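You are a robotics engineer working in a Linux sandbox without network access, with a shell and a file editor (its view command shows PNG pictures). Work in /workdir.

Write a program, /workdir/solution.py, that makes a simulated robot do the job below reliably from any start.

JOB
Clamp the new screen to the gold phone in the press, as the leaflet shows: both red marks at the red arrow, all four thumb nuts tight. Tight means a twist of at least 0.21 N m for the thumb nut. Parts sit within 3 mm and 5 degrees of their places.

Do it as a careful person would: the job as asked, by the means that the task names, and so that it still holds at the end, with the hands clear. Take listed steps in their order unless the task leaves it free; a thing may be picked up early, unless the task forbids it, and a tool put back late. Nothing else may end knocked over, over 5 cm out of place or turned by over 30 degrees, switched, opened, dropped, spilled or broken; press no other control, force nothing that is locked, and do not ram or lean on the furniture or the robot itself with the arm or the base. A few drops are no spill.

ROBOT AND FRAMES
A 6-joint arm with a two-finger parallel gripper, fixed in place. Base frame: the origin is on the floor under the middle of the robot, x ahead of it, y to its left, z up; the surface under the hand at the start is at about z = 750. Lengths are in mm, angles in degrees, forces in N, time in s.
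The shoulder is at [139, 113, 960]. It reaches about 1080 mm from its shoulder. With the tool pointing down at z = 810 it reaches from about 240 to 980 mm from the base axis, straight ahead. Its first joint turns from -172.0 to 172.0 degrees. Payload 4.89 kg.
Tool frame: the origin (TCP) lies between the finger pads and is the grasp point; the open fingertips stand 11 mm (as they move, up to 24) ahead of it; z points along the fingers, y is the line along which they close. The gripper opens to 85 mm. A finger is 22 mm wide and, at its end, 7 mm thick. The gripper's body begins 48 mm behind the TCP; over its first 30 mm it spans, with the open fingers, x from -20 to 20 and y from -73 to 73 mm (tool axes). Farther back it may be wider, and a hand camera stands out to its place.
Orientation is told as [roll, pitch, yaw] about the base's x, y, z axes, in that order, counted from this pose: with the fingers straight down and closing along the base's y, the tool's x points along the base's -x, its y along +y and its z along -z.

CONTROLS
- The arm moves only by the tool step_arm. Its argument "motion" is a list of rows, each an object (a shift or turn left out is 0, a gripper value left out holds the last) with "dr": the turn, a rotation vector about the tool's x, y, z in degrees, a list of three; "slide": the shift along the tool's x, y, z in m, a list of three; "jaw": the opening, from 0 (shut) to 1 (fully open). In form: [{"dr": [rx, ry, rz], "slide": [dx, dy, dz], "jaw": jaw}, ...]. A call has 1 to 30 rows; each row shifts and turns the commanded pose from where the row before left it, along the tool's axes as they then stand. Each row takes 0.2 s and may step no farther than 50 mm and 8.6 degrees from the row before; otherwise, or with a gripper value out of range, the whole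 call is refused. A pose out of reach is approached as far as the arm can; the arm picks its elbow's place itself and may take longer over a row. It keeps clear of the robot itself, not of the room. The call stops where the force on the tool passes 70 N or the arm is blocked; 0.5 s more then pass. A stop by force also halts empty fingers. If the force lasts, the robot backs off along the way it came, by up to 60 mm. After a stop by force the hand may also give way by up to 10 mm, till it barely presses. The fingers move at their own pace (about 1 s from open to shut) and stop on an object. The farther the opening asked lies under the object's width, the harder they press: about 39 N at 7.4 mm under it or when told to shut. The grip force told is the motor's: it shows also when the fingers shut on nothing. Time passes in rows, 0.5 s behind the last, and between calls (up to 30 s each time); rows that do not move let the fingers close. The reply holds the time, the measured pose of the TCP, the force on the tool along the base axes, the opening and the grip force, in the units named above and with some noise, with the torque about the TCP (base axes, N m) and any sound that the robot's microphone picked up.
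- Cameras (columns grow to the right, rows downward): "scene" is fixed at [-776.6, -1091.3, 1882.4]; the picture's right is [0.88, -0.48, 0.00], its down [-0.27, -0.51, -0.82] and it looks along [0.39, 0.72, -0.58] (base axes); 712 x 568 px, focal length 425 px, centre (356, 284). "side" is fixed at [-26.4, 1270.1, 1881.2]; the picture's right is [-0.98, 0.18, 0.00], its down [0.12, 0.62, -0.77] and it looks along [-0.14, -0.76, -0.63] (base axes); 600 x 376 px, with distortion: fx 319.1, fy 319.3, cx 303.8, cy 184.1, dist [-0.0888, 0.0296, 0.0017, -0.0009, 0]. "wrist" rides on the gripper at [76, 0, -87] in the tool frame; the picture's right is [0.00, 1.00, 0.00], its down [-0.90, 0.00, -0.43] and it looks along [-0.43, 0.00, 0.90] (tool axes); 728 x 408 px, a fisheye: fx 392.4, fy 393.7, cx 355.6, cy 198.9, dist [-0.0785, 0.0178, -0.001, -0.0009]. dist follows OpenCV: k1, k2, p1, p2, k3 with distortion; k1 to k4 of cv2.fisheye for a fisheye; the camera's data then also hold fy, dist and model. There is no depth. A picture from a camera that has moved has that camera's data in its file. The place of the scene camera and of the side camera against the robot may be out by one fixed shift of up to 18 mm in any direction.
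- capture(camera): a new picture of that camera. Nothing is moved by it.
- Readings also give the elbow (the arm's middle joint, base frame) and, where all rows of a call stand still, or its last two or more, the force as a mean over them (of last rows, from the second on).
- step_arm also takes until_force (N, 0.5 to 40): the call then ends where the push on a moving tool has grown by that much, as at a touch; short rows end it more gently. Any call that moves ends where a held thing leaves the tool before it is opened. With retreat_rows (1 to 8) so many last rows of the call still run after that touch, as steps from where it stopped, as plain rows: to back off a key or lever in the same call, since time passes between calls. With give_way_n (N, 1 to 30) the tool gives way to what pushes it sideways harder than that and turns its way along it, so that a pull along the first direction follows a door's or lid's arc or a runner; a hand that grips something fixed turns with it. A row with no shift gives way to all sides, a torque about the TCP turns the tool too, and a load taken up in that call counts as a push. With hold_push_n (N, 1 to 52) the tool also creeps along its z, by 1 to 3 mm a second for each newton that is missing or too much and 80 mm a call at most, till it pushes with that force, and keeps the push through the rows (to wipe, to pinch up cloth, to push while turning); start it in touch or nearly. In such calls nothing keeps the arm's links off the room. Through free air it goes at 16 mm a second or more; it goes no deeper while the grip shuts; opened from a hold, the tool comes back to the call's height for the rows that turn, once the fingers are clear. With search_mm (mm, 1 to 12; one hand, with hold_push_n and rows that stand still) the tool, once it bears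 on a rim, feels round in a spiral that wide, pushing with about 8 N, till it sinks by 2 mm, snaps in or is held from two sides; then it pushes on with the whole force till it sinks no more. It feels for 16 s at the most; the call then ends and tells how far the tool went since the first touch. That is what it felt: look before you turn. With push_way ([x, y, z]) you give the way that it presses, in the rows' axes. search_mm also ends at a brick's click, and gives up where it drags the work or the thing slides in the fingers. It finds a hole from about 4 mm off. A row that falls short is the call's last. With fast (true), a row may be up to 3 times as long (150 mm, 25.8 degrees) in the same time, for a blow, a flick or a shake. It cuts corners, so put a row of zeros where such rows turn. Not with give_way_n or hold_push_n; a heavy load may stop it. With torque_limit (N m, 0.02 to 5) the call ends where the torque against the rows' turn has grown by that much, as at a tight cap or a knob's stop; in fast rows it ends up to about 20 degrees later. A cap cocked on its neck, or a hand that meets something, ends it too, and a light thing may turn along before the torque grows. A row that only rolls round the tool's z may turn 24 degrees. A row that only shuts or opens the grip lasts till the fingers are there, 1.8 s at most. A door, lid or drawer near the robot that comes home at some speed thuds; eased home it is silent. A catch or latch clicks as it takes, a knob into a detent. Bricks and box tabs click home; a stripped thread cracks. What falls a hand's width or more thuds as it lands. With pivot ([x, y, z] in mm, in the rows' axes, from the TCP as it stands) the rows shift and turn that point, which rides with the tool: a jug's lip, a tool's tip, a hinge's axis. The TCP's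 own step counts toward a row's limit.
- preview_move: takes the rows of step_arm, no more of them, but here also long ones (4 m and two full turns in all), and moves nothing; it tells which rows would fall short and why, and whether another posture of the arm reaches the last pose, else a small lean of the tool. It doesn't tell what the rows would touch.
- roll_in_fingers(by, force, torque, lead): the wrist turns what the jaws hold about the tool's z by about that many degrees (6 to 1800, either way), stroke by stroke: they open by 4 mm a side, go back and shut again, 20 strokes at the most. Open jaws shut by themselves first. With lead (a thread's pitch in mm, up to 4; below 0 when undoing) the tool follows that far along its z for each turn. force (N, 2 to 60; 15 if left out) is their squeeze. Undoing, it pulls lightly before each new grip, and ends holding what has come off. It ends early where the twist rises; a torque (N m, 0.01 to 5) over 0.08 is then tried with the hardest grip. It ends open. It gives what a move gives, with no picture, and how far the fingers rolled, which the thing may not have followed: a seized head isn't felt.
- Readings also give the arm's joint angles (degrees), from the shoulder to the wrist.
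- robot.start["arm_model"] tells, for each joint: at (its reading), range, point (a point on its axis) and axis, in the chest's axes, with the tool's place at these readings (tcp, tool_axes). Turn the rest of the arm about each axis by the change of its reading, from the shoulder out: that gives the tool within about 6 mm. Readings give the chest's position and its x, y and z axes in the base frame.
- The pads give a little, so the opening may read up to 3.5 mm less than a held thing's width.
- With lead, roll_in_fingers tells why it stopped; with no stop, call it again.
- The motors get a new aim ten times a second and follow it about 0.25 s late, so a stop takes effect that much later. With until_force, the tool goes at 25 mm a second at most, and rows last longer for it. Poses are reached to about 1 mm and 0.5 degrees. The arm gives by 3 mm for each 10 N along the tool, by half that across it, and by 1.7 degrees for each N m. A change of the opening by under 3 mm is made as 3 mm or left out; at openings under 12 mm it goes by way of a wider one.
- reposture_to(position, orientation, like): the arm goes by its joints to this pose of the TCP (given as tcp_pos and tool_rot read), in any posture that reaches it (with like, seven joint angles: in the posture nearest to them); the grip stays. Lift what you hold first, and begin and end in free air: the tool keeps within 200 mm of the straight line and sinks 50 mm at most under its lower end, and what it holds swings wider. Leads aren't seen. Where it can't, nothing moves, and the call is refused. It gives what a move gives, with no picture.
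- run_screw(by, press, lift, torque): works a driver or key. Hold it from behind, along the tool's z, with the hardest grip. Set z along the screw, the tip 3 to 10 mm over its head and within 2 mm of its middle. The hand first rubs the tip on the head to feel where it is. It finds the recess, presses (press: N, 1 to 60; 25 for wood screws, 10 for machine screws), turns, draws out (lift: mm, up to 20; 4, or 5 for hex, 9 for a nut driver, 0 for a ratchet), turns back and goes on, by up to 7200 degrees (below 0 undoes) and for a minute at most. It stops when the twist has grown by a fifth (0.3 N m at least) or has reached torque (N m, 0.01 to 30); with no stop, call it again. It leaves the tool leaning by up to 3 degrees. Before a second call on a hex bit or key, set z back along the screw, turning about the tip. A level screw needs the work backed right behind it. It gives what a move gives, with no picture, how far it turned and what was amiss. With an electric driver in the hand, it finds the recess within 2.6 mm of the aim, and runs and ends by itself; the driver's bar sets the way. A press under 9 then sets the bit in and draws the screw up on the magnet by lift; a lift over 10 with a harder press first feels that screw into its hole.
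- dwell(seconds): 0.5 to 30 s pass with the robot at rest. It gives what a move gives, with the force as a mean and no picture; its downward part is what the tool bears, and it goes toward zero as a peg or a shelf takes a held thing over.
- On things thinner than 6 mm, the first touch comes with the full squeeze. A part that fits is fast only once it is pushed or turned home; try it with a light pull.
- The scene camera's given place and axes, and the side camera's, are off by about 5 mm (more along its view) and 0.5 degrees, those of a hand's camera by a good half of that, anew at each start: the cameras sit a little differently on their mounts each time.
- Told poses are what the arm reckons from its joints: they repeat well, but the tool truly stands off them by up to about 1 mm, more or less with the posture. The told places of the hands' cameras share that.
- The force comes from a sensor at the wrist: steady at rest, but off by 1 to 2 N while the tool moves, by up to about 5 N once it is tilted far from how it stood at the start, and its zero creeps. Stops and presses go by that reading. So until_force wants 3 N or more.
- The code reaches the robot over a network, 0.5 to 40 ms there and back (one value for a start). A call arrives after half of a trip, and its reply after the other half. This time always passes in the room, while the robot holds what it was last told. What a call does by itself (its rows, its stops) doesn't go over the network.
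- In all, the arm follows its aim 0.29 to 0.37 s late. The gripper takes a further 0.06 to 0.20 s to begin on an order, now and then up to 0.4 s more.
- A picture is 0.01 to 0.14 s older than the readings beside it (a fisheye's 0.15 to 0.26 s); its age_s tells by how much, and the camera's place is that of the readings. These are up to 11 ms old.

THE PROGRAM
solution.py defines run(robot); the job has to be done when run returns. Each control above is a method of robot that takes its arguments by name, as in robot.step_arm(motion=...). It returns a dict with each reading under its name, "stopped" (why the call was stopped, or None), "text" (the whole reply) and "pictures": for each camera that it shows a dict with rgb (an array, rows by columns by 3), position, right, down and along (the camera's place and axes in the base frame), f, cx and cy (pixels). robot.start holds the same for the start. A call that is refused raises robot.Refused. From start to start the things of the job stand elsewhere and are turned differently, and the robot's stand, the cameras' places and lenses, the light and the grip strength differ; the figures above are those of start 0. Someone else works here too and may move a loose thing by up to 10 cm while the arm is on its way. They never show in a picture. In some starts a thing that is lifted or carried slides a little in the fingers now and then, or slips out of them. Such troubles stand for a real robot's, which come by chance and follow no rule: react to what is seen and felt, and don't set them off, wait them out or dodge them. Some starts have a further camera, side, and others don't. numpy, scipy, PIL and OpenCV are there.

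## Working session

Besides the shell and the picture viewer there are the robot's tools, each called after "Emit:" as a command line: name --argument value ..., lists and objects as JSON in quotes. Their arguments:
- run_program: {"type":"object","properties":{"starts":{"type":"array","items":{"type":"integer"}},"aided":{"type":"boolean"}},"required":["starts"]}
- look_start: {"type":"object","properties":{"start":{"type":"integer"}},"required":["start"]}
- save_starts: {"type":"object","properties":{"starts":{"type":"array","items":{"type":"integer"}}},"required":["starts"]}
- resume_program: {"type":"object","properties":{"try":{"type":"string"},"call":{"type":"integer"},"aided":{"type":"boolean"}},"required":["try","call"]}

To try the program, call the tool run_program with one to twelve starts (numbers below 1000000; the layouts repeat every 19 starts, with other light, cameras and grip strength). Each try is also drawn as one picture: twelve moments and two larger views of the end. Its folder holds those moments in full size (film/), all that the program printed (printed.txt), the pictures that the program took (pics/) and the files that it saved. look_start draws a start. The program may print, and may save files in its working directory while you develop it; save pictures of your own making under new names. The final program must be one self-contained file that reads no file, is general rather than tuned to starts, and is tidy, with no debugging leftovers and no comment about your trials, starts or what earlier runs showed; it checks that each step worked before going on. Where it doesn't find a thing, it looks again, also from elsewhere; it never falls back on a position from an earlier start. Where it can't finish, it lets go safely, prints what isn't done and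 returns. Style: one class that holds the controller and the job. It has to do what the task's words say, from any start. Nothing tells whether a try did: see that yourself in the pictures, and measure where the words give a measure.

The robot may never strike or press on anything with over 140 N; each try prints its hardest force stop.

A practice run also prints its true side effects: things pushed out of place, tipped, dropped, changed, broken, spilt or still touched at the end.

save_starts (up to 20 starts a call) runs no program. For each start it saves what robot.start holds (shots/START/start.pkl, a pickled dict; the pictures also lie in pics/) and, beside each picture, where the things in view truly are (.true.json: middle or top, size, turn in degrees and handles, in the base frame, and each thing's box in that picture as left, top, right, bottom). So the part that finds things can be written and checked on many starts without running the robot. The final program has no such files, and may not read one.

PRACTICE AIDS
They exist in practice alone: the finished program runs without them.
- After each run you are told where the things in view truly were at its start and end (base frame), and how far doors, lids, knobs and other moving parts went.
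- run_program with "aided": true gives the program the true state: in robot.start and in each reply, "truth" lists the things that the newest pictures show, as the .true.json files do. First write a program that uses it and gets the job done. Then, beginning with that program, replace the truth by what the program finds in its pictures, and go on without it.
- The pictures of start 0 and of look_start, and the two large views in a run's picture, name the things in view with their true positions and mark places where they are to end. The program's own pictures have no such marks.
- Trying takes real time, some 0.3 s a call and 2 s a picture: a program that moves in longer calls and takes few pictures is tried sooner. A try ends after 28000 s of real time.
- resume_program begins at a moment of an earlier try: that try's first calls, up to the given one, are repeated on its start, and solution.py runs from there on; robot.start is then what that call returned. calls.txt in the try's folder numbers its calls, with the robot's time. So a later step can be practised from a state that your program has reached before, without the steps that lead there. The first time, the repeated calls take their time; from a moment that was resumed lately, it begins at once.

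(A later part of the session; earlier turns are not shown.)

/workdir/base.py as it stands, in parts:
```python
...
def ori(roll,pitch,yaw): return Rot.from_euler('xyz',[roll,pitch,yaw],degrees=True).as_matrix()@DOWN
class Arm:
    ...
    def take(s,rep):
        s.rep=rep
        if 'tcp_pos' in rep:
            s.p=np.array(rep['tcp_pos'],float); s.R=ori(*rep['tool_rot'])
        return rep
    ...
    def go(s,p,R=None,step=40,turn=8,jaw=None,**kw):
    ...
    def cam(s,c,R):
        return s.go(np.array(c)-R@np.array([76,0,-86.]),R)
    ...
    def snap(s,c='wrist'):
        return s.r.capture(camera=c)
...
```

```bash
cd /workdir; cat lst.py; python lst.py | cut -c1-400 | head -150; cat show.py; ls shots/0 shots/0/*
```

```text
import json,pickle,glob,sys
for s in range(19):
    st=pickle.load(open(f'shots/{s}/start.pkl','rb'))
    th={}
    for f in glob.glob(f'shots/{s}/pics/*.true.json'):
        for t in json.load(open(f))['things']:
            th[(t['name'],tuple(t.get('centre',t.get('top',[]))))]=t
    print('==',s,st['tcp_pos'],st['tool_rot'],list(st['pictures']),st['arm_model']['joints'][0]['point'] if 'joints' in st['arm_model'] else '')
    d={}
    for k in sorted(th): 
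        t=th[k]
        if 'size' not in t: print('   ??',t); continue
        c=[int(x) for x in t['centre']]
        d.setdefault(t['name'].split()[-1] if 'board' not in t['name'] else t['name'].split()[0],[]).append(f"{c[0]},{c[1]},{c[2]}"+(f"@{int(t['yaw'])}" if t['size'][0]>30 else '')+(f" T{t['tilt']}" if t['tilt'] else ''))
    print('    '+'; '.join(k+' '+' | '.join(v) for k,v in d.items()))
st=pickle.load(open(f'shots/0/start.pkl','rb'))
for k,v in st.items():
    if k!='pictures': print(k,v)
print({k:v for k,v in st['pictures']['wrist'].items() if k!='rgb'})
== 0 [476.3, -127.1, 1034.2] [0.0, 0.0, 0.0] ['scene', 'wrist', 'side'] 
    plate 595,-302,764@-90; body 557,-7,770@-85; screen 549,83,767@-85; pad 677,48,770@5; plywood 601,-427,755@-90; base 605,-148,781@-82; ribbed 600,42,758@-85; nut 511,-421,763 | 573,-454,763 | 630,-454,763 | 833,-491,757; buffer 408,-249,756 | 427,-110,756 | 615,-394,762
== 1 [482.5, -110.3, 1043.7] [-0.1, -0.1, 0.2] ['scene', 'wrist', 'side'] 
   ?? {'name': 'pink cloth', 'centre': [445.0, 158.0, 772.0], 'corners': [[367.0, 180.0, 780.0], [507.0, 58.0, 751.0], [549.0, 89.0, 751.0], [403.0, 258.0, 751.0]], 'top_z': 821.0, 'own_corners': [[403.0, 258.0, 751.0], [405.0, 172.0, 751.0], [507.0, 58.0, 751.0], [511.0, 188.0, 751.0]], 'lies_open': 0.24, 'box': [445, 228, 495, 252]}
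    plate 558,-390,764@-88; body 462,-115,770@-88; screen 459,-25,767@-88; pad 585,-65,770@2; base 589,-249,781@-100; leaflet 813,-330,883@-90; ribbed 507,-68,758@-88; nut 420,-396,757 | 516,-555,763 | 573,-555,763 | 647,-553,763; buffer 269,-399,756 | 332,-495,756 | 449,-251,756 | 547,-472,759 T28
== 2 [587.8, 6.5, 1019.0] [0.0, 0.0, 0.0] ['scene', 'wrist', 'side'] 
    plate 342,-161,764@138; body 510,114,770@-95; screen 518,204,767@-95; pad 638,147,770@-5; plywood 551,-327,755@-90; base 585,-73,781@-2; leaflet 808,-21,883@-88; ribbed 561,154,758@-95; nut 460,-376,763 | 533,-369,763 | 579,-354,763 | 697,-440,757; buffer 436,-13,756 | 507,-223,756 | 621,-311,762 | 662,-224,756
== 3 [89.3, -454.2, 1042.4] [0.0, 0.0, 0.0] ['scene', 'wrist', 'side'] 
    plate 626,-490,764@-86; body 539,-193,770@-83; screen 528,-103,767@-83; pad 658,-132,770@7; base 665,-345,781@-88; nut 338,-599,757 | 452,-555,757 | 680,-654,763 | 720,-582,763; buffer 437,-395,756 | 468,-358,756 | 543,-328,756 | 624,-615,762
== 4 [462.4, -190.1, 1070.8] [-0.1, 0.1, 0.0] ['scene', 'wrist', 'side'] 
   ?? {'name': 'pink cloth', 'centre': [445.0, 108.0, 772.0], 'corners': [[367.0, 130.0, 780.0], [507.0, 8.0, 751.0], [549.0, 39.0, 751.0], [403.0, 208.0, 751.0]], 'top_z': 821.0, 'own_corners': [[403.0, 208.0, 751.0], [405.0, 122.0, 751.0], [507.0, 8.0, 751.0], [511.0, 138.0, 751.0]], 'lies_open': 0.24, 'box': [451, 214, 486, 233]}
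    plate 584,-433,764@-90; body 525,-168,770@-89; screen 524,-78,767@-89; pad 650,-121,770@1; base 593,-291,781@-81; ribbed 572,-122,758@-89; nut 461,-541,763 | 501,-590,763 | 611,-612,763 | 770,-605,757; buffer 374,-451,756 | 382,-295,756 | 406,-357,756 | 453,-370,756
== 5 [610.5, 33.2, 1024.7] [0.0, 0.1, 0.1] ['scene', 'wrist', 'side'] 
   ?? {'name': 'pink cloth', 'centre': [495.0, 208.0, 772.0], 'corners': [[417.0, 230.0, 780.0], [557.0, 108.0, 751.0], [599.0, 139.0, 751.0], [453.0, 308.0, 751.0]], 'top_z': 821.0, 'own_corners': [[453.0, 308.0, 751.0], [455.0, 222.0, 751.0], [557.0, 108.0, 751.0], [561.0, 238.0, 751.0]], 'lies_open': 0.24, 'box': [434, 214, 483, 244]}
    plate 647,-354,764@-91; body 565,-45,770@-99; screen 578,44,767@-99; pad 695,-20,770@-9; base 565,-179,781@91; ribbed 618,-8,758@-99; nut 378,-341,757 | 587,-447,764 T3 | 630,-504,763 | 659,-456,763; buffer 444,-477,756 | 456,-310,756 | 515,-366,756 | 706,-145,756
== 6 [530.4, -125.3, 1036.7] [0.0, 0.1, 0.0] ['scene', 'wrist', 'side'] 
   ?? {'name': 'pink cloth', 'centre': [445.0, 58.0, 772.0], 'corners': [[367.0, 80.0, 780.0], [507.0, -42.0, 751.0], [549.0, -11.0, 751.0], [403.0, 158.0, 751.0]], 'top_z': 821.0, 'own_corners': [[403.0, 158.0, 751.0], [405.0, 72.0, 751.0], [507.0, -42.0, 751.0], [511.0, 88.0, 751.0]], 'lies_open': 0.24, 'box': [468, 173, 527, 232]}
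    plate 569,-481,764@-90; body 507,-199,770@-97; screen 518,-110,767@-97; pad 636,-169,770@-7; base 540,-342,781@-100; ribbed 559,-160,758@-97; nut 488,-630,763 | 545,-630,763 | 625,-608,763 | 731,-686,757; buffer 368,-678,756 | 374,-758,756 | 419,-445,756 | 694,-404,756
== 7 [314.0, -341.2, 1003.3] [0.0, 0.1, 0.2] ['scene', 'wrist', 'side'] 
    plate 390,-254,764@79; body 505,-93,770@-97; screen 516,-4,767@-97; pad 635,-64,770@-7; plywood 601,-527,755@-90; base 640,-248,781@-92; nut 492,-393,757 | 573,-554,763 | 641,-550,764 T3 | 671,-494,763; buffer 435,-493,756 | 681,-344,756 | 682,-438,756 | 782,-563,756
== 8 [321.4, -478.9, 1086.2] [0.1, 0.1, 0.0] ['scene', 'wrist', 'side'] 
    plate 549,-369,764@-95; body 540,-105,770@-82; screen 528,-16,767@-82; pad 658,-43,770@8; plywood 614,-511,755@-87; base 479,-233,781@-90; reader 561,-641,765; nut 531,-543,763 | 588,-539,763 | 688,-493,763 | 837,-552,757; buffer 372,-406,756 | 419,-357,756 | 429,-455,756 | 759,-509,756
== 9 [232.2, 474.5, 999.6] [0.0, 0.0, 0.0] ['scene', 'wrist', 'side'] 
   ?? {'name': 'pink cloth', 'centre': [-58.0, 445.0, 772.0], 'corners': [[-80.0, 367.0, 780.0], [42.0, 507.0, 751.0], [12.0, 549.0, 751.0], [-158.0, 403.0, 751.0]], 'top_z': 821.0, 'own_corners': [[-158.0, 403.0, 751.0], [-72.0, 405.0, 751.0], [42.0, 507.0, 751.0], [-87.0, 511.0, 751.0]], 'lies_open': 0.24, 'box': [135, 351, 186, 392]}
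    plate 479,554,764@-3; body 205,464,770@-2; screen 115,466,767@-2; pad 163,590,770@88; base 342,575,781@-1; leaflet 386,846,883@-4; ribbed 161,512,758@-2; nut 534,689,757 | 641,577,763 | 659,489,763 | 715,418,757; buffer 444,402,756 | 518,309,756 | 597,497,762 | 635,535,762
== 10 [531.0, -183.6, 1030.9] [-0.1, 0.0, 0.1] ['scene', 'wrist', 'side'] 
    plate 357,-232,764@-176; body 473,-18,770@-94; screen 480,71,767@-94; pad 601,17,770@-4; plywood 547,-423,755@-90; base 570,-156,781@-99; leaflet 832,-86,883@-82; ribbed 524,23,758@-94; nut 377,-454,757 | 518,-449,763 | 575,-450,763 | 705,-364,757; buffer 444,-388,762 | 521,-283,756 | 626,-378,762 | 656,-263,756
== 11 [447.1, -329.3, 1087.7] [-0.1, 0.0, -0.1] ['scene', 'wrist', 'side'] 
    plate 531,-475,764@-88; body 482,-211,770@-98; screen 495,-121,767@-98; pad 612,-184,770@-8; base 572,-344,781@-90; ribbed 535,-173,758@-98; nut 397,-535,757 | 481,-593,763 | 607,-582,763 | 792,-557,757; buffer 386,-643,756 | 391,-443,756 | 738,-706,756 | 839,-564,756
== 12 [549.3, 112.1, 1093.1] [0.0, -0.1, 0.1] ['scene', 'wrist', 'side'] 
   ?? {'name': 'pink cloth', 'centre': [545.0, 208.0, 772.0], 'corners': [[467.0, 230.0, 780.0], [607.0, 108.0, 751.0], [649.0, 139.0, 751.0], [503.0, 308.0, 751.0]], 'top_z': 821.0, 'own_corners': [[503.0, 308.0, 751.0], [505.0, 222.0, 751.0], [607.0, 108.0, 751.0], [611.0, 238.0, 751.0]], 'lies_open': 0.24, 'box': [439, 236, 488, 257]}
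    plate 701,-338,764@-89; body 549,-59,770@-99; screen 562,30,767@-99; pad 679,-33,770@-9; base 658,-200,781@-90; ribbed 602,-21,758@-99; nut 450,-333,757 | 541,-499,763 | 632,-451,763 | 763,-507,757; buffer 511,-259,756 | 778,-84,756 | 842,-414,756 | 882,-514,756
== 13 [181.1, -399.2, 1059.8] [0.0, 0.0, 0.0] ['scene', 'wrist', 'side'] 
    plate 613,-437,764@-90; body 536,-150,770@-82; screen 523,-61,767@-82; pad 653,-88,770@8; base 635,-306,781@-95; nut 411,-677,757 | 562,-528,763 | 597,-600,763 | 781,-639,757; buffer 355,-471,756 | 446,-368,756 | 459,-424,756 | 543,-603,762
== 14 [493.0, -229.8, 1015.1] [-0.1, 0.1, -0.1] ['scene', 'wrist', 'side'] 
   ?? {'name': 'pink cloth', 'centre': [495.0, 108.0, 772.0], 'corners': [[417.0, 130.0, 780.0], [557.0, 8.0, 751.0], [599.0, 39.0, 751.0], [453.0, 208.0, 751.0]], 'top_z': 821.0, 'own_corners': [[453.0, 208.0, 751.0], [455.0, 122.0, 751.0], [557.0, 8.0, 751.0], [561.0, 138.0, 751.0]], 'lies_open': 0.24, 'box': [437, 235, 486, 255]}
    plate 401,-353,764@-108; body 508,-148,770@-95; screen 516,-58,767@-95; pad 636,-115,770@-5; base 629,-296,781@-87; leaflet 868,-339,883@-94; ribbed 559,-107,758@-95; nut 450,-558,757 | 573,-604,763 | 630,-604,763 | 698,-607,764 T3; buffer 356,-599,756 | 638,-479,756 | 663,-546,762 | 778,-651,756
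== 15 [365.6, -229.4, 1020.4] [0.1, 0.0, -0.1] ['scene', 'wrist', 'side'] 
    plate 649,-351,764@-89; body 620,-62,770@-78; screen 601,26,767@-78; pad 733,8,770@12; base 678,-187,781@-92; nut 495,-544,757 | 589,-508,763 | 686,-521,763 | 801,-525,757; buffer 515,-301,756 | 548,-220,756 | 576,-443,762 | 775,-367,756
== 16 [286.5, -399.6, 1022.5] [0.0, 0.0, 0.1] ['scene', 'wrist', 'side'] 
    plate 584,-315,764@-148; body 577,-154,770@-87; screen 572,-64,767@-87; pad 699,-101,770@3; plywood 609,-538,755@-90; base 398,-180,781@11; reader 561,-641,765; nut 509,-507,764 T3 | 580,-565,763 | 637,-565,763 | 716,-443,757; buffer 403,-400,756 | 460,-532,756 | 804,-564,756 | 846,-527,756
== 17 [245.8, -410.5, 998.7] [0.0, 0.0, 0.0] ['scene', 'wrist', 'side'] 
    plate 558,-390,764@-88; body 470,-128,770@-93; screen 475,-38,767@-93; pad 598,-89,770@-3; plywood 551,-527,755@-90; base 551,-252,781@-88; nut 337,-519,757 | 523,-554,763 | 581,-469,760 T29 | 699,-493,757; buffer 329,-574,756 | 402,-299,756 | 702,-190,756 | 772,-572,756
== 18 [400.6, -477.2, 1060.4] [0.0, 0.0, 0.1] ['scene', 'wrist', 'side'] 
    plate 560,-402,764@-90; body 451,-86,770@-102; screen 470,2,767@-102; pad 582,-68,770@-12; plywood 551,-527,755@-90; base 587,-241,781@-98; can 567,-643,764; reader 511,-641,765; nut 466,-554,763 | 523,-569,764 T3 | 643,-541,764 T3 | 692,-481,757; buffer 328,-368,756 | 372,-264,756 | 422,-559,756 | 543,-491,762
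stopped None
text time_s: 0.0
tcp_pos: [476.3, -127.1, 1034.2]
tool_rot: [0.0, 0.0, 0.0]
wrist_force: [0.0, 0.0, 0.0]
ft_torque: [0.0, 0.0, 0.0]
finger_gap: 85.2
grasp_force: 0.1
joint angles: [-34.9, -8.6, 0.0, 114.0, 105.4, 90.0, -34.9]
elbow: [12.1, 42.0, 1380.2]
chest position: [0.1, -0.0, 960.0]
chest axes: [[1.0, 0.0004, 0.0], [-0.0004, 1.0, 0.0], [0.0, 0.0, 1.0]]
time_s 0.0
tcp_pos [476.3, -127.1, 1034.2]
tool_rot [0.0, 0.0, 0.0]
wrist_force [0.0, 0.0, 0.0]
ft_torque [0.0, 0.0, 0.0]
finger_gap 85.2
grasp_force 0.1
joint angles [-34.9, -8.6, 0.0, 114.0, 105.4, 90.0, -34.9]
elbow [12.1, 42.0, 1380.2]
chest position [0.1, -0.0, 960.0]
chest axes [[1.0, 0.0004, 0.0], [-0.0004, 1.0, 0.0], [0.0, 0.0, 1.0]]
arm_model {'at': [-34.91, -8.61, 0.0, 114.0, 105.42, 90.04, -34.87], 'range': [[-170.0, 170.0], [-95.0, 112.0], [0.0, 0.0], [2.0, 164.0], [-66.0, 273.0], [-170.0, 170.0], [-175.0, 175.0]], 'point': [[60.0, 0.0, 0.0], [139.0, 113.2, 0.0], [139.0, 113.2, 0.0], [11.8, 42.2, 420.2], [321.7, -174.1, 316.1], [394.4, -70.0, 316.1], [476.4, -127.3, 216.2]], 'axis': [[0.0, 0.0, 1.0], [0.5723, 0.82, 0.0], [
{'position': array([ 400.5, -126.9, 1120. ]), 'right': array([ 7.0e-04,  1.0e+00, -1.5e-03]), 'down': array([0.902 , 0.    , 0.4317]), 'along': array([ 0.4317, -0.0015, -0.902 ]), 'f': 392.4, 'cx': 355.6, 'cy': 198.9, 'fy': 393.7, 'dist': array([-0.0785,  0.0178, -0.001 , -0.0009]), 'model': 'fisheye', 'age_s': 0.203}
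import sys,pickle,cv2,numpy as np
log=pickle.load(open(sys.argv[1],'rb')); cols=int(sys.argv[2]); sc=float(sys.argv[3])
ids=[int(i) for i in sys.argv[4:]]
if not ids: print([(i,l[0]) for i,l in enumerate(log)]); sys.exit()
ims=[]
for i in ids:
    im=cv2.resize(log[i][3]['rgb'][...,::-1],None,fx=sc,fy=sc,interpolation=cv2.INTER_CUBIC); cv2.putText(im,f'{i} {log[i][0]}',(5,18),0,.6,(255,0,255),2); ims.append(im)
while len(ims)%cols: ims.append(ims[0]*0)
cv2.imwrite('v/a.png',np.vstack([np.hstack(ims[k:k+cols]) for k in range(0,len(ims),cols)]))
shots/0/start.pkl

shots/0:
pics
start.pkl

shots/0/pics:
000_scene.json
000_scene.png
000_scene.true.json
000_side.json
000_side.png
000_side.true.json
000_wrist.json
000_wrist.png
000_wrist.true.json
```

```bash
cd /workdir; cat geo3.py; cat geo2.py; cat ex10.py; cat ex9.py; cat mont.py; python - <<'E'
import pickle
st=pickle.load(open('shots/0/start.pkl','rb'))
print(st['arm_model'])
for s in (1,5,9,12):
    st=pickle.load(open(f'shots/{s}/start.pkl','rb'))
    print(s,st['chest position'],st['chest axes'],st['arm_model']['point'][0],st['joint angles'])
    for c,p in st['pictures'].items(): print('  ',c,{k:v for k,v in p.items() if k!='rgb'},p['rgb'].shape)
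E
```

```text
from fit import *
log=pickle.load(open('runs/003_start0/log.pkl','rb'))
c=np.load('corr0.npy')
V=[View(l[3],c) for l in log[:20]]
G=dict(px=605,py=-148,pa=8,ml=124,mw=59,mz=760,bl=180,bw=110,bz=758.5,a0=70.5,a1=88,aw=13,
 qx=595,qy=-302,qa=0,ql=172,qw=106,qz=754,hx=72,hy=41,hd=11,
 fx=557,fy=-7,fa=5,fz=773,bax=-6,bal=70,baw=44,tl=115,tw=50,rx=52.5,rl=7,rw=24,
 sx=549,sy=83,sa=5,sz=769,sl=119,sw=54,srx=53,srl=7,srw=24,hbx=-54,hbd=7.5,
 ox=677,oy=48,oa=95,oz=774,ol=124,ow=59)
def press(g): return [g['px'],g['py'],0,g['pa']],[(*rect(0,0,g['ml'],g['mw'],3,(24,12)),g['mz'],'green',1),(*rect(0,0,g['bl'],g['bw'],3,(24,12)),g['bz'],'dark',1),(*poly([(g['a0'],-g['aw']),(g['a1'],0),(g['a0'],g['aw'])]),g['bz']+.2,'red',0)]
def plate(g): return [g['qx'],g['qy'],0,g['qa']],[(*rect(0,0,g['ql'],g['qw'],3,(24,12)),g['qz'],'blue',1)]+[(*circ(a*g['hx'],b*g['hy'],g['hd']),g['qz'],'hole',-0.2) for a in (1,-1) for b in (1,-1)]
def phone(g): return [g['fx'],g['fy'],0,g['fa']],[(*rect(g['bax'],0,g['bal'],g['baw'],3,(16,10)),g['fz'],'dark',0),(*rect(0,0,g['tl'],g['tw'],8,(24,10)),g['fz'],'blue',0),(*rect(g['rx'],0,g['rl'],g['rw'],2,(2,8)),g['fz'],'red',0)]
def screen(g): return [g['sx'],g['sy'],0,g['sa']],[(*rect(0,0,g['sl'],g['sw'],8,(24,12)),g['sz'],'dark',1),(*rect(g['srx'],0,g['srl'],g['srw'],2,(2,8)),g['sz'],'red',0),(*circ(g['hbx'],0,g['hbd']),g['sz'],'light',0)]
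def pad(g): return [g['ox'],g['oy'],0,g['oa']],[(*rect(0,0,g['ol'],g['ow'],8,(24,12)),g['oz'],'warm',1)]
gr=[(range(1,12),press),((12,13,14),plate),((15,16,17),phone),((15,16,17),screen),((18,19),pad)]
for pv in (0,0.2):
    x=gfit(V,gr,list(G.values()),[3]*len(G),list(G),c,per_view=pv)
np.save('corr0b.npy',x[len(G):len(G)+6])
from vis import *
log=pickle.load(open('runs/003_start0/log.pkl','rb'))
c=np.load('corr0.npy')
V=[View(l[3],c) for l in log]
ims=[V[i].ortho([557,-7],5,773,140,80,0.155) for i in (15,16,17)]
ims2=[V[i].ortho([549,83],5,769,140,80,0.155) for i in (15,16,17)]
save('v/a.png',np.hstack([np.vstack(ims),np.vstack(ims2)]))
ims=[V[i].ortho([595,-302],0,755,190,120,0.21) for i in (12,13,14)]
ims2=[V[i].ortho([677,48],95,774,190,120,0.21) for i in (18,19)]+[V[20].ortho([600,-425],0,771,95,60,0.105)]
save('v/b.png',np.hstack([np.vstack(ims),np.vstack(ims2)]))
PR=np.array([605.3,-148.7]); PA=7.77
def stud(i,j):
    c,s=np.cos(np.radians(PA)),np.sin(np.radians(PA)); return PR+np.array([[c,-s],[s,c]])@[72*i,41*j]
def run(robot):
    a=Arm(robot); a.take(robot.dwell(seconds=.5)); a.sync()
    def tr():
        print('     ',[(t['name'][:6],t['centre'],t['yaw'],t['tilt']) for t in a.rep['truth'] if ('nut' in t['name'] and t['centre'][2]>790) or 'press base' in t['name'] or 'plate' in t['name']])
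    xy,z0,st=(573.3,-454.5),756,(1,1)
    z=z0+6+tip(28); S=stud(*st)+[0,0.5]
    a.go([*a.cp[:2],860],jaw=44); a.go([*xy,860],Y(0)); a.go([*xy,z+30]);  a.go([*xy,z],step=8,until_force=5)
    a.jaw(22); a.go([*xy,860]); a.go([*S,860],Y(90)); a.go([*S,811+3+6+tip(28)]); a.snap()
    a.go([*S,800+6+tip(28)],step=3,until_force=4); tr()
    a.take(robot.step_arm(motion=[{'slide':[0,0,0]}]*3,hold_push_n=4,search_mm=3)); a.sync(); a.say('search'); tr()
    t0=time.time()
    def rolls(d): 
        n=int(np.ceil(abs(d)/24)); return [{'dr':[0,0,d/n]}]*n
    for k in range(20):
        a.take(robot.step_arm(motion=rolls(180),torque_limit=0.1)); a.say('stroke'); tr()
        if a.rep['stopped']: print(a.rep['stopped']); break
        a.take(robot.step_arm(motion=[{'jaw':36/85}]+rolls(-180)+[{'slide':[0,0,0.000625]},{'jaw':22/85}])); a.say('regrip'); print(time.time()-t0)
    a.jaw(0); a.take(robot.dwell(seconds=.5)); a.say('held'); tr()
    for k in range(40):
        a.take(robot.step_arm(motion=[{'dr':[0,0,4]}])); a.say('turn'); tr()
        if abs(a.rep['ft_torque'][2])>0.6: break
    a.take(robot.dwell(seconds=1)); a.say('held')
    a.jaw(42)
PR=np.array([605.3,-148.7]); PA=7.77
def stud(i,j):
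    c,s=np.cos(np.radians(PA)),np.sin(np.radians(PA)); return PR+np.array([[c,-s],[s,c]])@[72*i,41*j]
def run(robot):
    a=Arm(robot); a.take(robot.dwell(seconds=.5)); a.sync()
    def tr():
        r=a.snap()
        print('     ',[(t['name'][:6],t['centre'],t['yaw'],t['tilt']) for t in r['truth'] if ('nut' in t['name'] and t['centre'][2]>790) or 'press base' in t['name'] or 'plate' in t['name']])
    for xy,z0,st,off in (((573.3,-454.5),756,(1,1),0),):
        z=z0+6+tip(28); S=stud(*st)+[0,0.5]
        a.go([*a.cp[:2],860],jaw=44); a.go([*xy,860],Y(0)); a.go([*xy,z+30]);  a.go([*xy,z],step=8,until_force=5)
        a.jaw(22); a.go([*xy,860]); a.go([*S,860]); a.go([*S,811+3+6+tip(28)])
        a.go([*S,800+6+tip(28)],step=3,until_force=4); tr()
        a.take(robot.step_arm(motion=[{'slide':[0,0,0]}]*3,hold_push_n=6,search_mm=3)); a.sync(); a.say('search'); tr()
        t0=time.time()
        for k in range(3):
            a.take(robot.roll_in_fingers(by=1800,lead=1.25,torque=0.26)); a.sync(); a.say('roll'); tr(); print(time.time()-t0)
            if a.rep['fingers rolled']<1700: break
        print(a.rep['text'])
        a.go([*S,a.p[2]],Y(0))
        a.jaw(0); a.take(robot.dwell(seconds=.5)); a.say('held'); tr()
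        for k in range(8):
            a.take(robot.step_arm(motion=[{'dr':[0,0,2]}])); a.say('turn'); tr()
            if abs(a.rep['ft_torque'][2])>0.33: break
        a.take(robot.dwell(seconds=1)); a.say('held')
        a.jaw(42)
import sys,cv2,numpy as np
def mont(files,cols,out,scale=1.0):
    ims=[cv2.imread(f) for f in files]
    ims=[cv2.resize(i,None,fx=scale,fy=scale,interpolation=cv2.INTER_AREA if scale<1 else cv2.INTER_CUBIC) for i in ims]
    h=max(i.shape[0] for i in ims); w=max(i.shape[1] for i in ims)
    rows=(len(ims)+cols-1)//cols
    M=np.zeros((rows*h,cols*w,3),np.uint8)
    for k,i in enumerate(ims):
        M[k//cols*h:k//cols*h+i.shape[0],k%cols*w:k%cols*w+i.shape[1]]=i
    cv2.imwrite(out,M)
if __name__=='__main__':
    mont(sys.argv[4:],int(sys.argv[1]),sys.argv[3],float(sys.argv[2]))
{'at': [-34.91, -8.61, 0.0, 114.0, 105.42, 90.04, -34.87], 'range': [[-170.0, 170.0], [-95.0, 112.0], [0.0, 0.0], [2.0, 164.0], [-66.0, 273.0], [-170.0, 170.0], [-175.0, 175.0]], 'point': [[60.0, 0.0, 0.0], [139.0, 113.2, 0.0], [139.0, 113.2, 0.0], [11.8, 42.2, 420.2], [321.7, -174.1, 316.1], [394.4, -70.0, 316.1], [476.4, -127.3, 216.2]], 'axis': [[0.0, 0.0, 1.0], [0.5723, 0.82, 0.0], [0.0, 0.0, 0.0], [0.5723, 0.82, 0.0], [-0.5723, -0.82, 0.0], [-0.82, 0.5723, -0.0005], [0.0, -0.0009, -1.0]], 'slides': [False, False, False, False, False, False, False], 'tcp': [476.4, -127.4, 74.2], 'tool_axes': [[-1.0, 0.0008, 0.0], [0.0008, 1.0, -0.0009], [0.0, -0.0009, -1.0]]}
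1 [0.0, -0.0, 960.1] [[1.0, 0.0004, 0.0], [-0.0004, 1.0, 0.0], [0.0, 0.0, 1.0]] [60.0, 0.0, 0.0] [-32.5, -8.8, 0.0, 112.8, 104.1, 90.0, -32.7]
   scene {'position': array([ -635.2, -1135.3,  1964.6]), 'right': array([ 0.9238, -0.3828,  0.    ]), 'down': array([-0.2604, -0.6284, -0.733 ]), 'along': array([ 0.2806,  0.6771, -0.6802]), 'f': 430.3, 'cx': 356.0, 'cy': 284.0, 'age_s': 0.085} (568, 712, 3)
   wrist {'position': array([ 405.8, -110.2, 1129.1]), 'right': array([-2.6e-03,  1.0e+00, -9.0e-04]), 'down': array([0.9021, 0.0027, 0.4316]), 'along': array([ 4.316e-01,  3.000e-04, -9.021e-01]), 'f': 392.4, 'cx': 355.6, 'cy': 198.9, 'fy': 393.7, 'dist': array([-0.0785,  0.0178, -0.001 , -0.0009]), 'model': 'fisheye', 'age_s': 0.187} (408, 728, 3)
   side {'position': array([-1188.8, -1100.2,  2200.9]), 'right': array([ 0.7832, -0.6218,  0.    ]), 'down': array([-0.4134, -0.5207, -0.7469]), 'along': array([ 0.4644,  0.585 , -0.6649]), 'f': 416.8, 'cx': 303.8, 'cy': 184.1, 'fy': 417.1, 'dist': array([-0.0888,  0.0296,  0.0017, -0.0009,  0.    ]), 'model': 'radial', 'age_s': 0.106} (376, 600, 3)
5 [-0.0, -0.1, 959.9] [[1.0, 0.0004, 0.0], [-0.0004, 1.0, 0.0], [0.0, 0.0, 1.0]] [60.0, 0.0, 0.0] [-10.6, 8.2, 0.0, 98.7, 106.8, 90.0, -10.7]
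   scene {'position': array([ -233. , -1204.4,  1910.2]), 'right': array([ 0.9817, -0.1907,  0.    ]), 'down': array([-0.1329, -0.6841, -0.7171]), 'along': array([ 0.1367,  0.704 , -0.6969]), 'f': 425.5, 'cx': 356.0, 'cy': 284.0, 'age_s': 0.033} (568, 712, 3)
   wrist {'position': array([ 535.2,   32.8, 1110.4]), 'right': array([-0.0011,  1.    ,  0.001 ]), 'down': array([9.034e-01, 5.000e-04, 4.288e-01]), 'along': array([ 0.4288,  0.0013, -0.9034]), 'f': 392.4, 'cx': 355.6, 'cy': 198.9, 'fy': 393.7, 'dist': array([-0.0785,  0.0178, -0.001 , -0.0009]), 'model': 'fisheye', 'age_s': 0.261} (408, 728, 3)
   side {'position': array([-1169.4,  -926.4,  1706.1]), 'right': array([ 0.7603, -0.6495,  0.    ]), 'down': array([-0.3346, -0.3917, -0.8571]), 'along': array([ 0.5567,  0.6517, -0.5152]), 'f': 334.6, 'cx': 303.8, 'cy': 184.1, 'fy': 334.9, 'dist': array([-0.0888,  0.0296,  0.0017, -0.0009,  0.    ]), 'model': 'radial', 'age_s': 0.035} (376, 600, 3)
9 [0.1, 0.0, 960.1] [[1.0, 0.0, 0.0], [0.0, 1.0, 0.0], [0.0, 0.0, 1.0]] [60.0, 0.0, 0.0] [54.7, 2.9, 0.0, 108.4, 111.3, 90.0, 54.7]
   scene {'position': array([-1123.2,    72.5,  1706.2]), 'right': array([-0.2547, -0.967 ,  0.    ]), 'down': array([-0.5193,  0.1368, -0.8436]), 'along': array([ 0.8157, -0.2149, -0.537 ]), 'f': 388.5, 'cx': 356.0, 'cy': 284.0, 'age_s': 0.037} (568, 712, 3)
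   wrist {'position': array([ 155.1,  474.5, 1085.9]), 'right': array([ 0.0013,  1.    , -0.0012]), 'down': array([ 9.035e-01, -6.000e-04,  4.287e-01]), 'along': array([ 0.4287, -0.0016, -0.9035]), 'f': 392.4, 'cx': 355.6, 'cy': 198.9, 'fy': 393.7, 'dist': array([-0.0785,  0.0178, -0.001 , -0.0009]), 'model': 'fisheye', 'age_s': 0.241} (408, 728, 3)
   side {'position': array([1390.9,  -40.2, 1925.9]), 'right': array([0.0249, 0.9997, 0.    ]), 'down': array([ 0.7346, -0.0183, -0.6783]), 'along': array([-0.678 ,  0.0169, -0.7348]), 'f': 359.5, 'cx': 303.8, 'cy': 184.1, 'fy': 359.8, 'dist': array([-0.0888,  0.0296,  0.0017, -0.0009,  0.    ]), 'model': 'radial', 'age_s': 0.024} (376, 600, 3)
12 [0.1, -0.0, 960.1] [[1.0, 0.0004, 0.0], [-0.0004, 1.0, 0.0], [0.0, 0.0, 1.0]] [60.0, 0.0, 0.0] [-2.6, -0.7, 0.0, 98.0, 97.4, 90.0, -2.6]
   scene {'position': array([-617.6, -864.8, 2161.1]), 'right': array([ 0.8719, -0.4896,  0.    ]), 'down': array([-0.3604, -0.6418, -0.6769]), 'along': array([ 0.3314,  0.5902, -0.7361]), 'f': 433.5, 'cx': 356.0, 'cy': 284.0, 'age_s': 0.085} (568, 712, 3)
   wrist {'position': array([ 472.5,  112. , 1179. ]), 'right': array([-1.3e-03,  1.0e+00,  4.0e-04]), 'down': array([9.026e-01, 9.000e-04, 4.306e-01]), 'along': array([ 0.4306,  0.001 , -0.9026]), 'f': 392.4, 'cx': 355.6, 'cy': 198.9, 'fy': 393.7, 'dist': array([-0.0785,  0.0178, -0.001 , -0.0009]), 'model': 'fisheye', 'age_s': 0.211} (408, 728, 3)
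   side {'position': array([-513. , 1501.3, 2037.7]), 'right': array([-0.9826, -0.1856,  0.    ]), 'down': array([-0.1214,  0.6426, -0.7565]), 'along': array([ 0.1404, -0.7434, -0.654 ]), 'f': 418.4, 'cx': 303.8, 'cy': 184.1, 'fy': 418.7, 'dist': array([-0.0888,  0.0296,  0.0017, -0.0009,  0.    ]), 'model': 'radial', 'age_s': 0.118} (376, 600, 3)
```

View /workdir/start0/pics/000_scene.png

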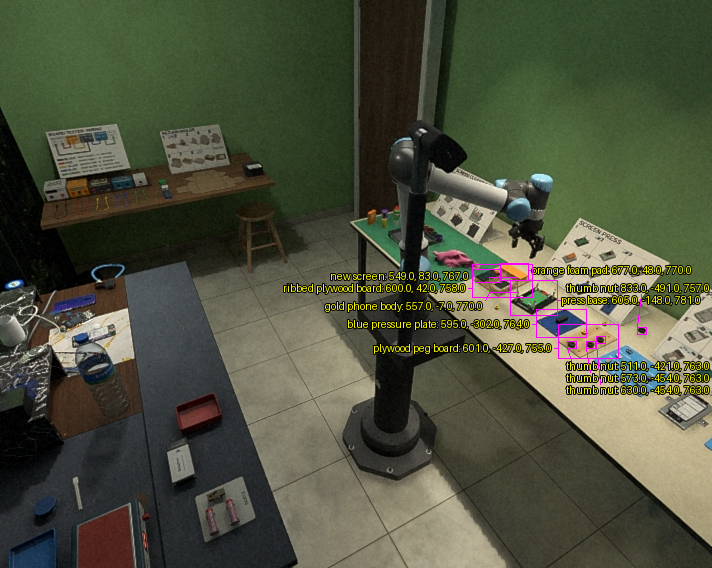

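View /workdir/start0/pics/000_wrist.png

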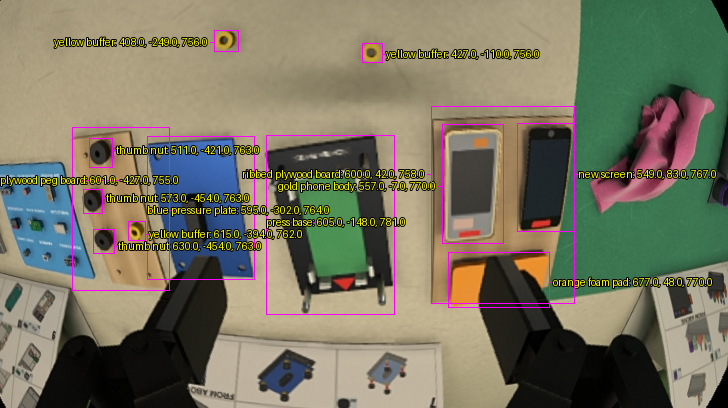

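```bash
cd /workdir; python mont.py 4 0.66 v/a.png $(for s in $(seq 0 18); do echo shots/$s/pics/000_wrist.png; done)
```

```text
(no output)
```

View /workdir/v/a.png

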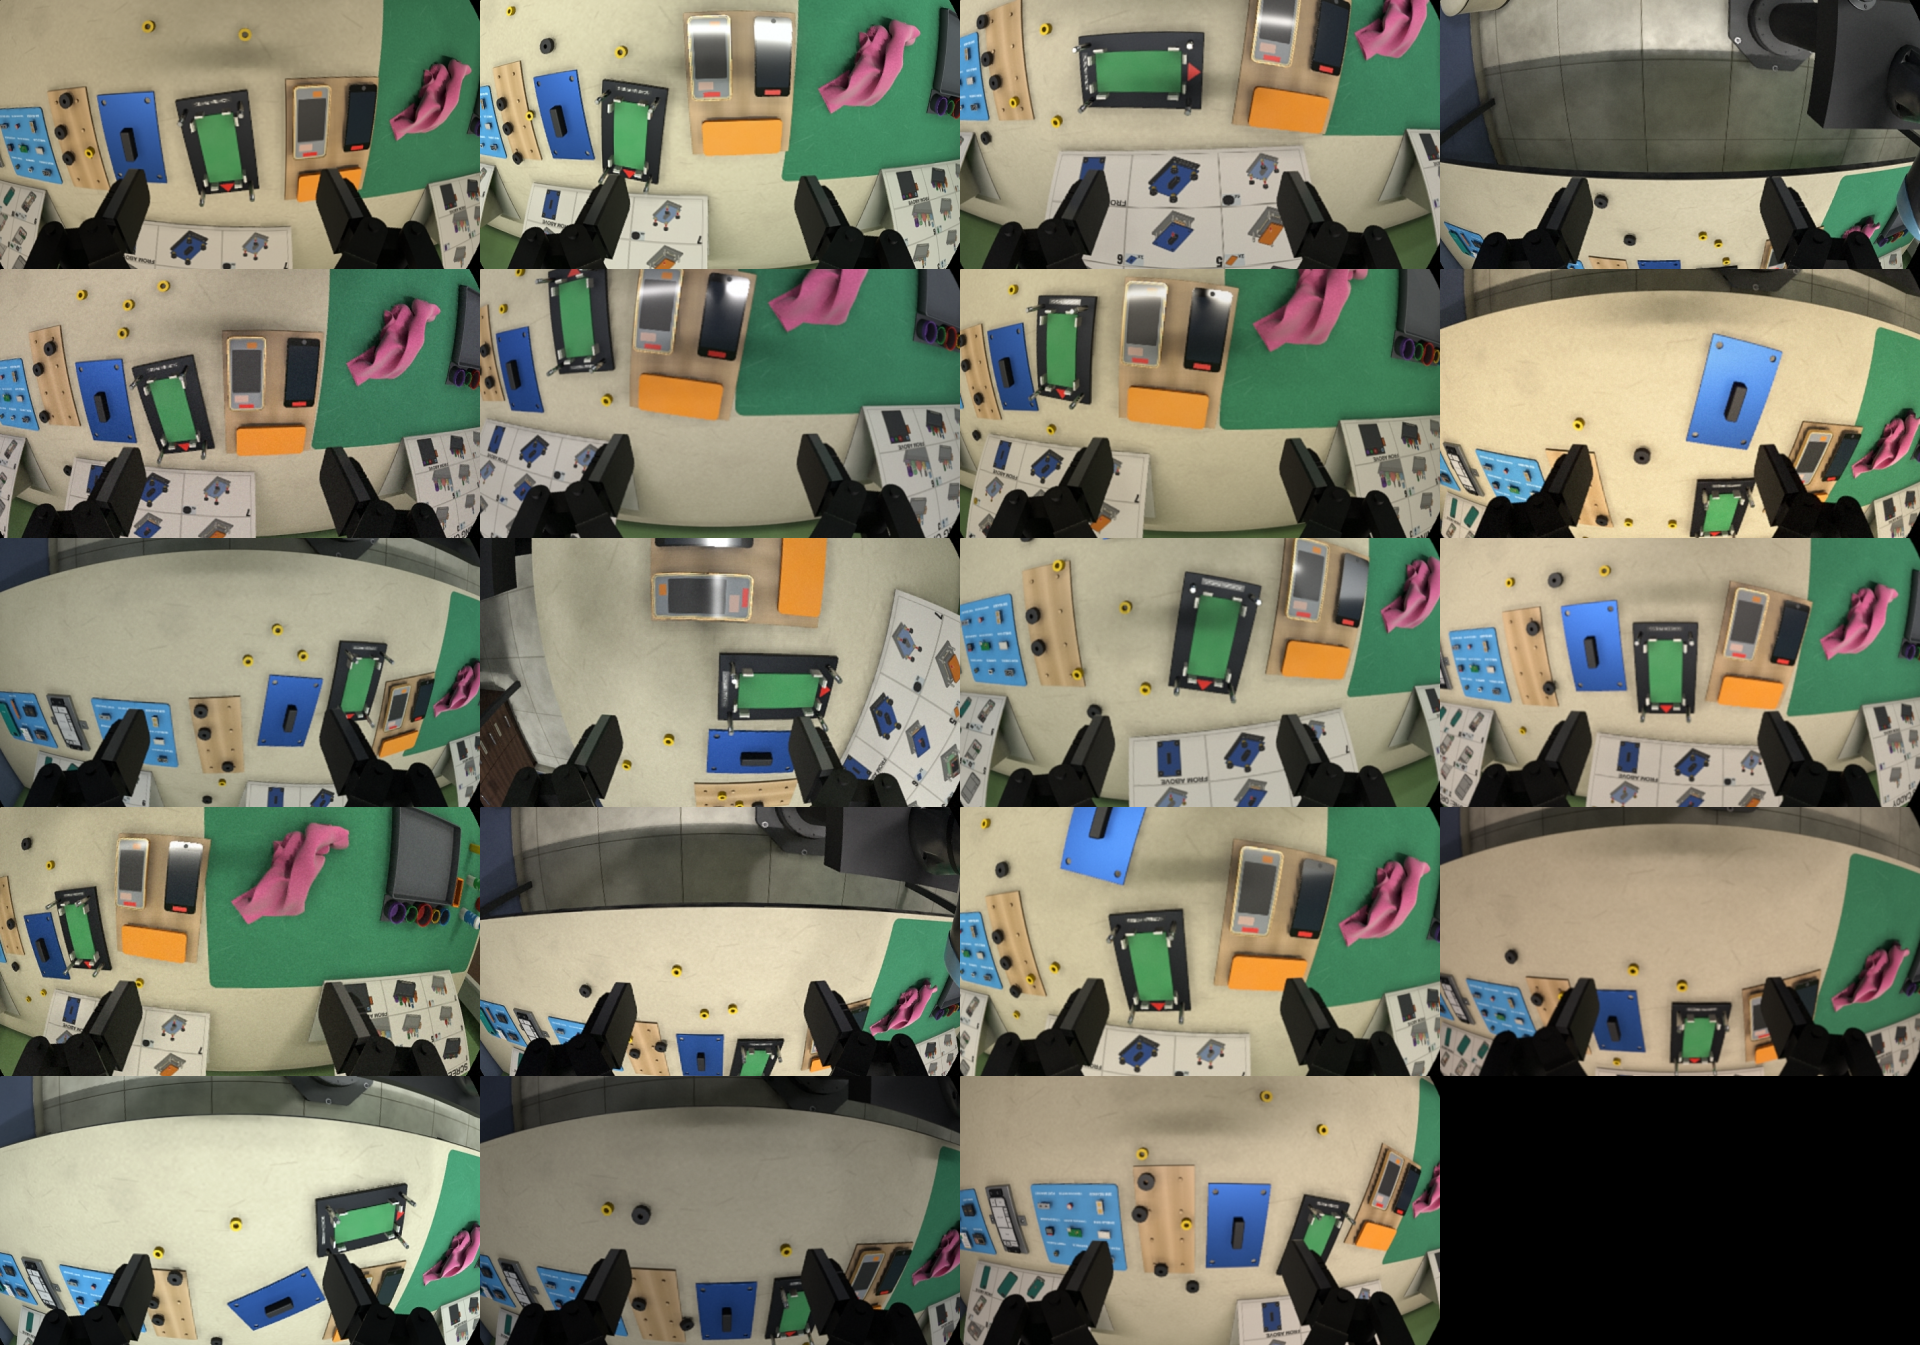

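```bash
cd /workdir; df -h . | tail -1; cat > ex11.py <<'E'
def run(robot):
    a=Arm(robot); a.say=lambda *x:None
    T={}
    def note(r):
        for t in r.get('truth',[]):
            if 'size' in t:
                k=(t['name'],round(t['centre'][0]/15),round(t['centre'][1]/15))
                if not any(u['name']==t['name'] and np.linalg.norm(np.subtract(u['centre'],t['centre']))<8 for u in T.values()): T[k]=t
    def shot(tag):
        a.take(robot.dwell(seconds=0.5)); r=a.snap(); note(r)
        a.log.append((tag,a.p.copy(),a.R.copy(),r['pictures']['wrist'],a.rep['joint angles'],a.cp.copy(),a.cR.copy(),a.rep['finger_gap'],r.get('truth')))
    def RR(yaw,pitch): return Rot.from_euler('z',yaw,degrees=True).as_matrix()@ori(0,pitch,0)
    def look(t,d,pitch,yaw,tag):
        R=RR(yaw,pitch); a.cam(np.array(t)-R@np.array([-0.4317,0,0.902])*d,R); shot(tag)
    note(robot.start)
    get=lambda n:[t for t in T.values() if n in t['name']]
    P=np.array(get('press base')[0]['centre']); b0=np.degrees(np.arctan2(P[1],P[0]))
    a.go([*a.cp[:2],1045],jaw=0)
    for r,pitch,bs in ((290,0,(-40,-5,30)),(530,0,(30,5,-20,-45)),(640,-14,(-45,-20,5))):
        for b in bs:
            b=b+b0; R=RR(b,pitch); a.cam([r*np.cos(np.radians(b)),r*np.sin(np.radians(b)),1130],R); shot('survey')
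    P[2]=765
    a.go([P[0]*.85,P[1]*.85,1045],RR(b0,0),jaw=85)
    for yaw,pitch,d in ((0,0,240),(-85,0,220),(-40,25,220),(85,0,220),(40,-15,230)):
        look(P,d,pitch,b0+yaw,'press')
    wrap=lambda x:(x+180)%360-180
    for n,j in (('pressure plate',40),('gold phone',80),('new screen',80),('foam pad',80)):
        for t in get(n)[:1]:
            c=t['centre']; b=np.degrees(np.arctan2(c[1],c[0])); y=b+wrap(2*(t['yaw']+90-b))/2
            a.go([c[0],c[1],880],RR(y,0),jaw=j); shot(n)
    for t in get('buffer')+get('thumb nut'):
        c=np.array(t['centre']); b=np.degrees(np.arctan2(c[1],c[0]-60)); r=np.hypot(c[0]-60,c[1])
        lean=0 if r<890 else 22
        R=RR(b,-lean); 
        a.go([*(c-R[:,2]*140)[:2],890],R,jaw=44); a.go(c-R[:,2]*70,R,until_force=8); shot(t['name']); 
        if np.linalg.norm(a.p-a.cp)>3: print('short',t['name'],c,a.p,a.cp)
        a.go([*(c-R[:,2]*140)[:2],890],R)
    pickle.dump(a.log,open('log.pkl','wb')); pickle.dump(list(T.values()),open('truth.pkl','wb'))
    print(len(a.log),len(get('buffer')),len(get('thumb nut')),a.rep['time_s'])
E
cat base.py ex11.py > solution.py
```

```text
/dev/vda        252G  1.7G   80G   3% /
```

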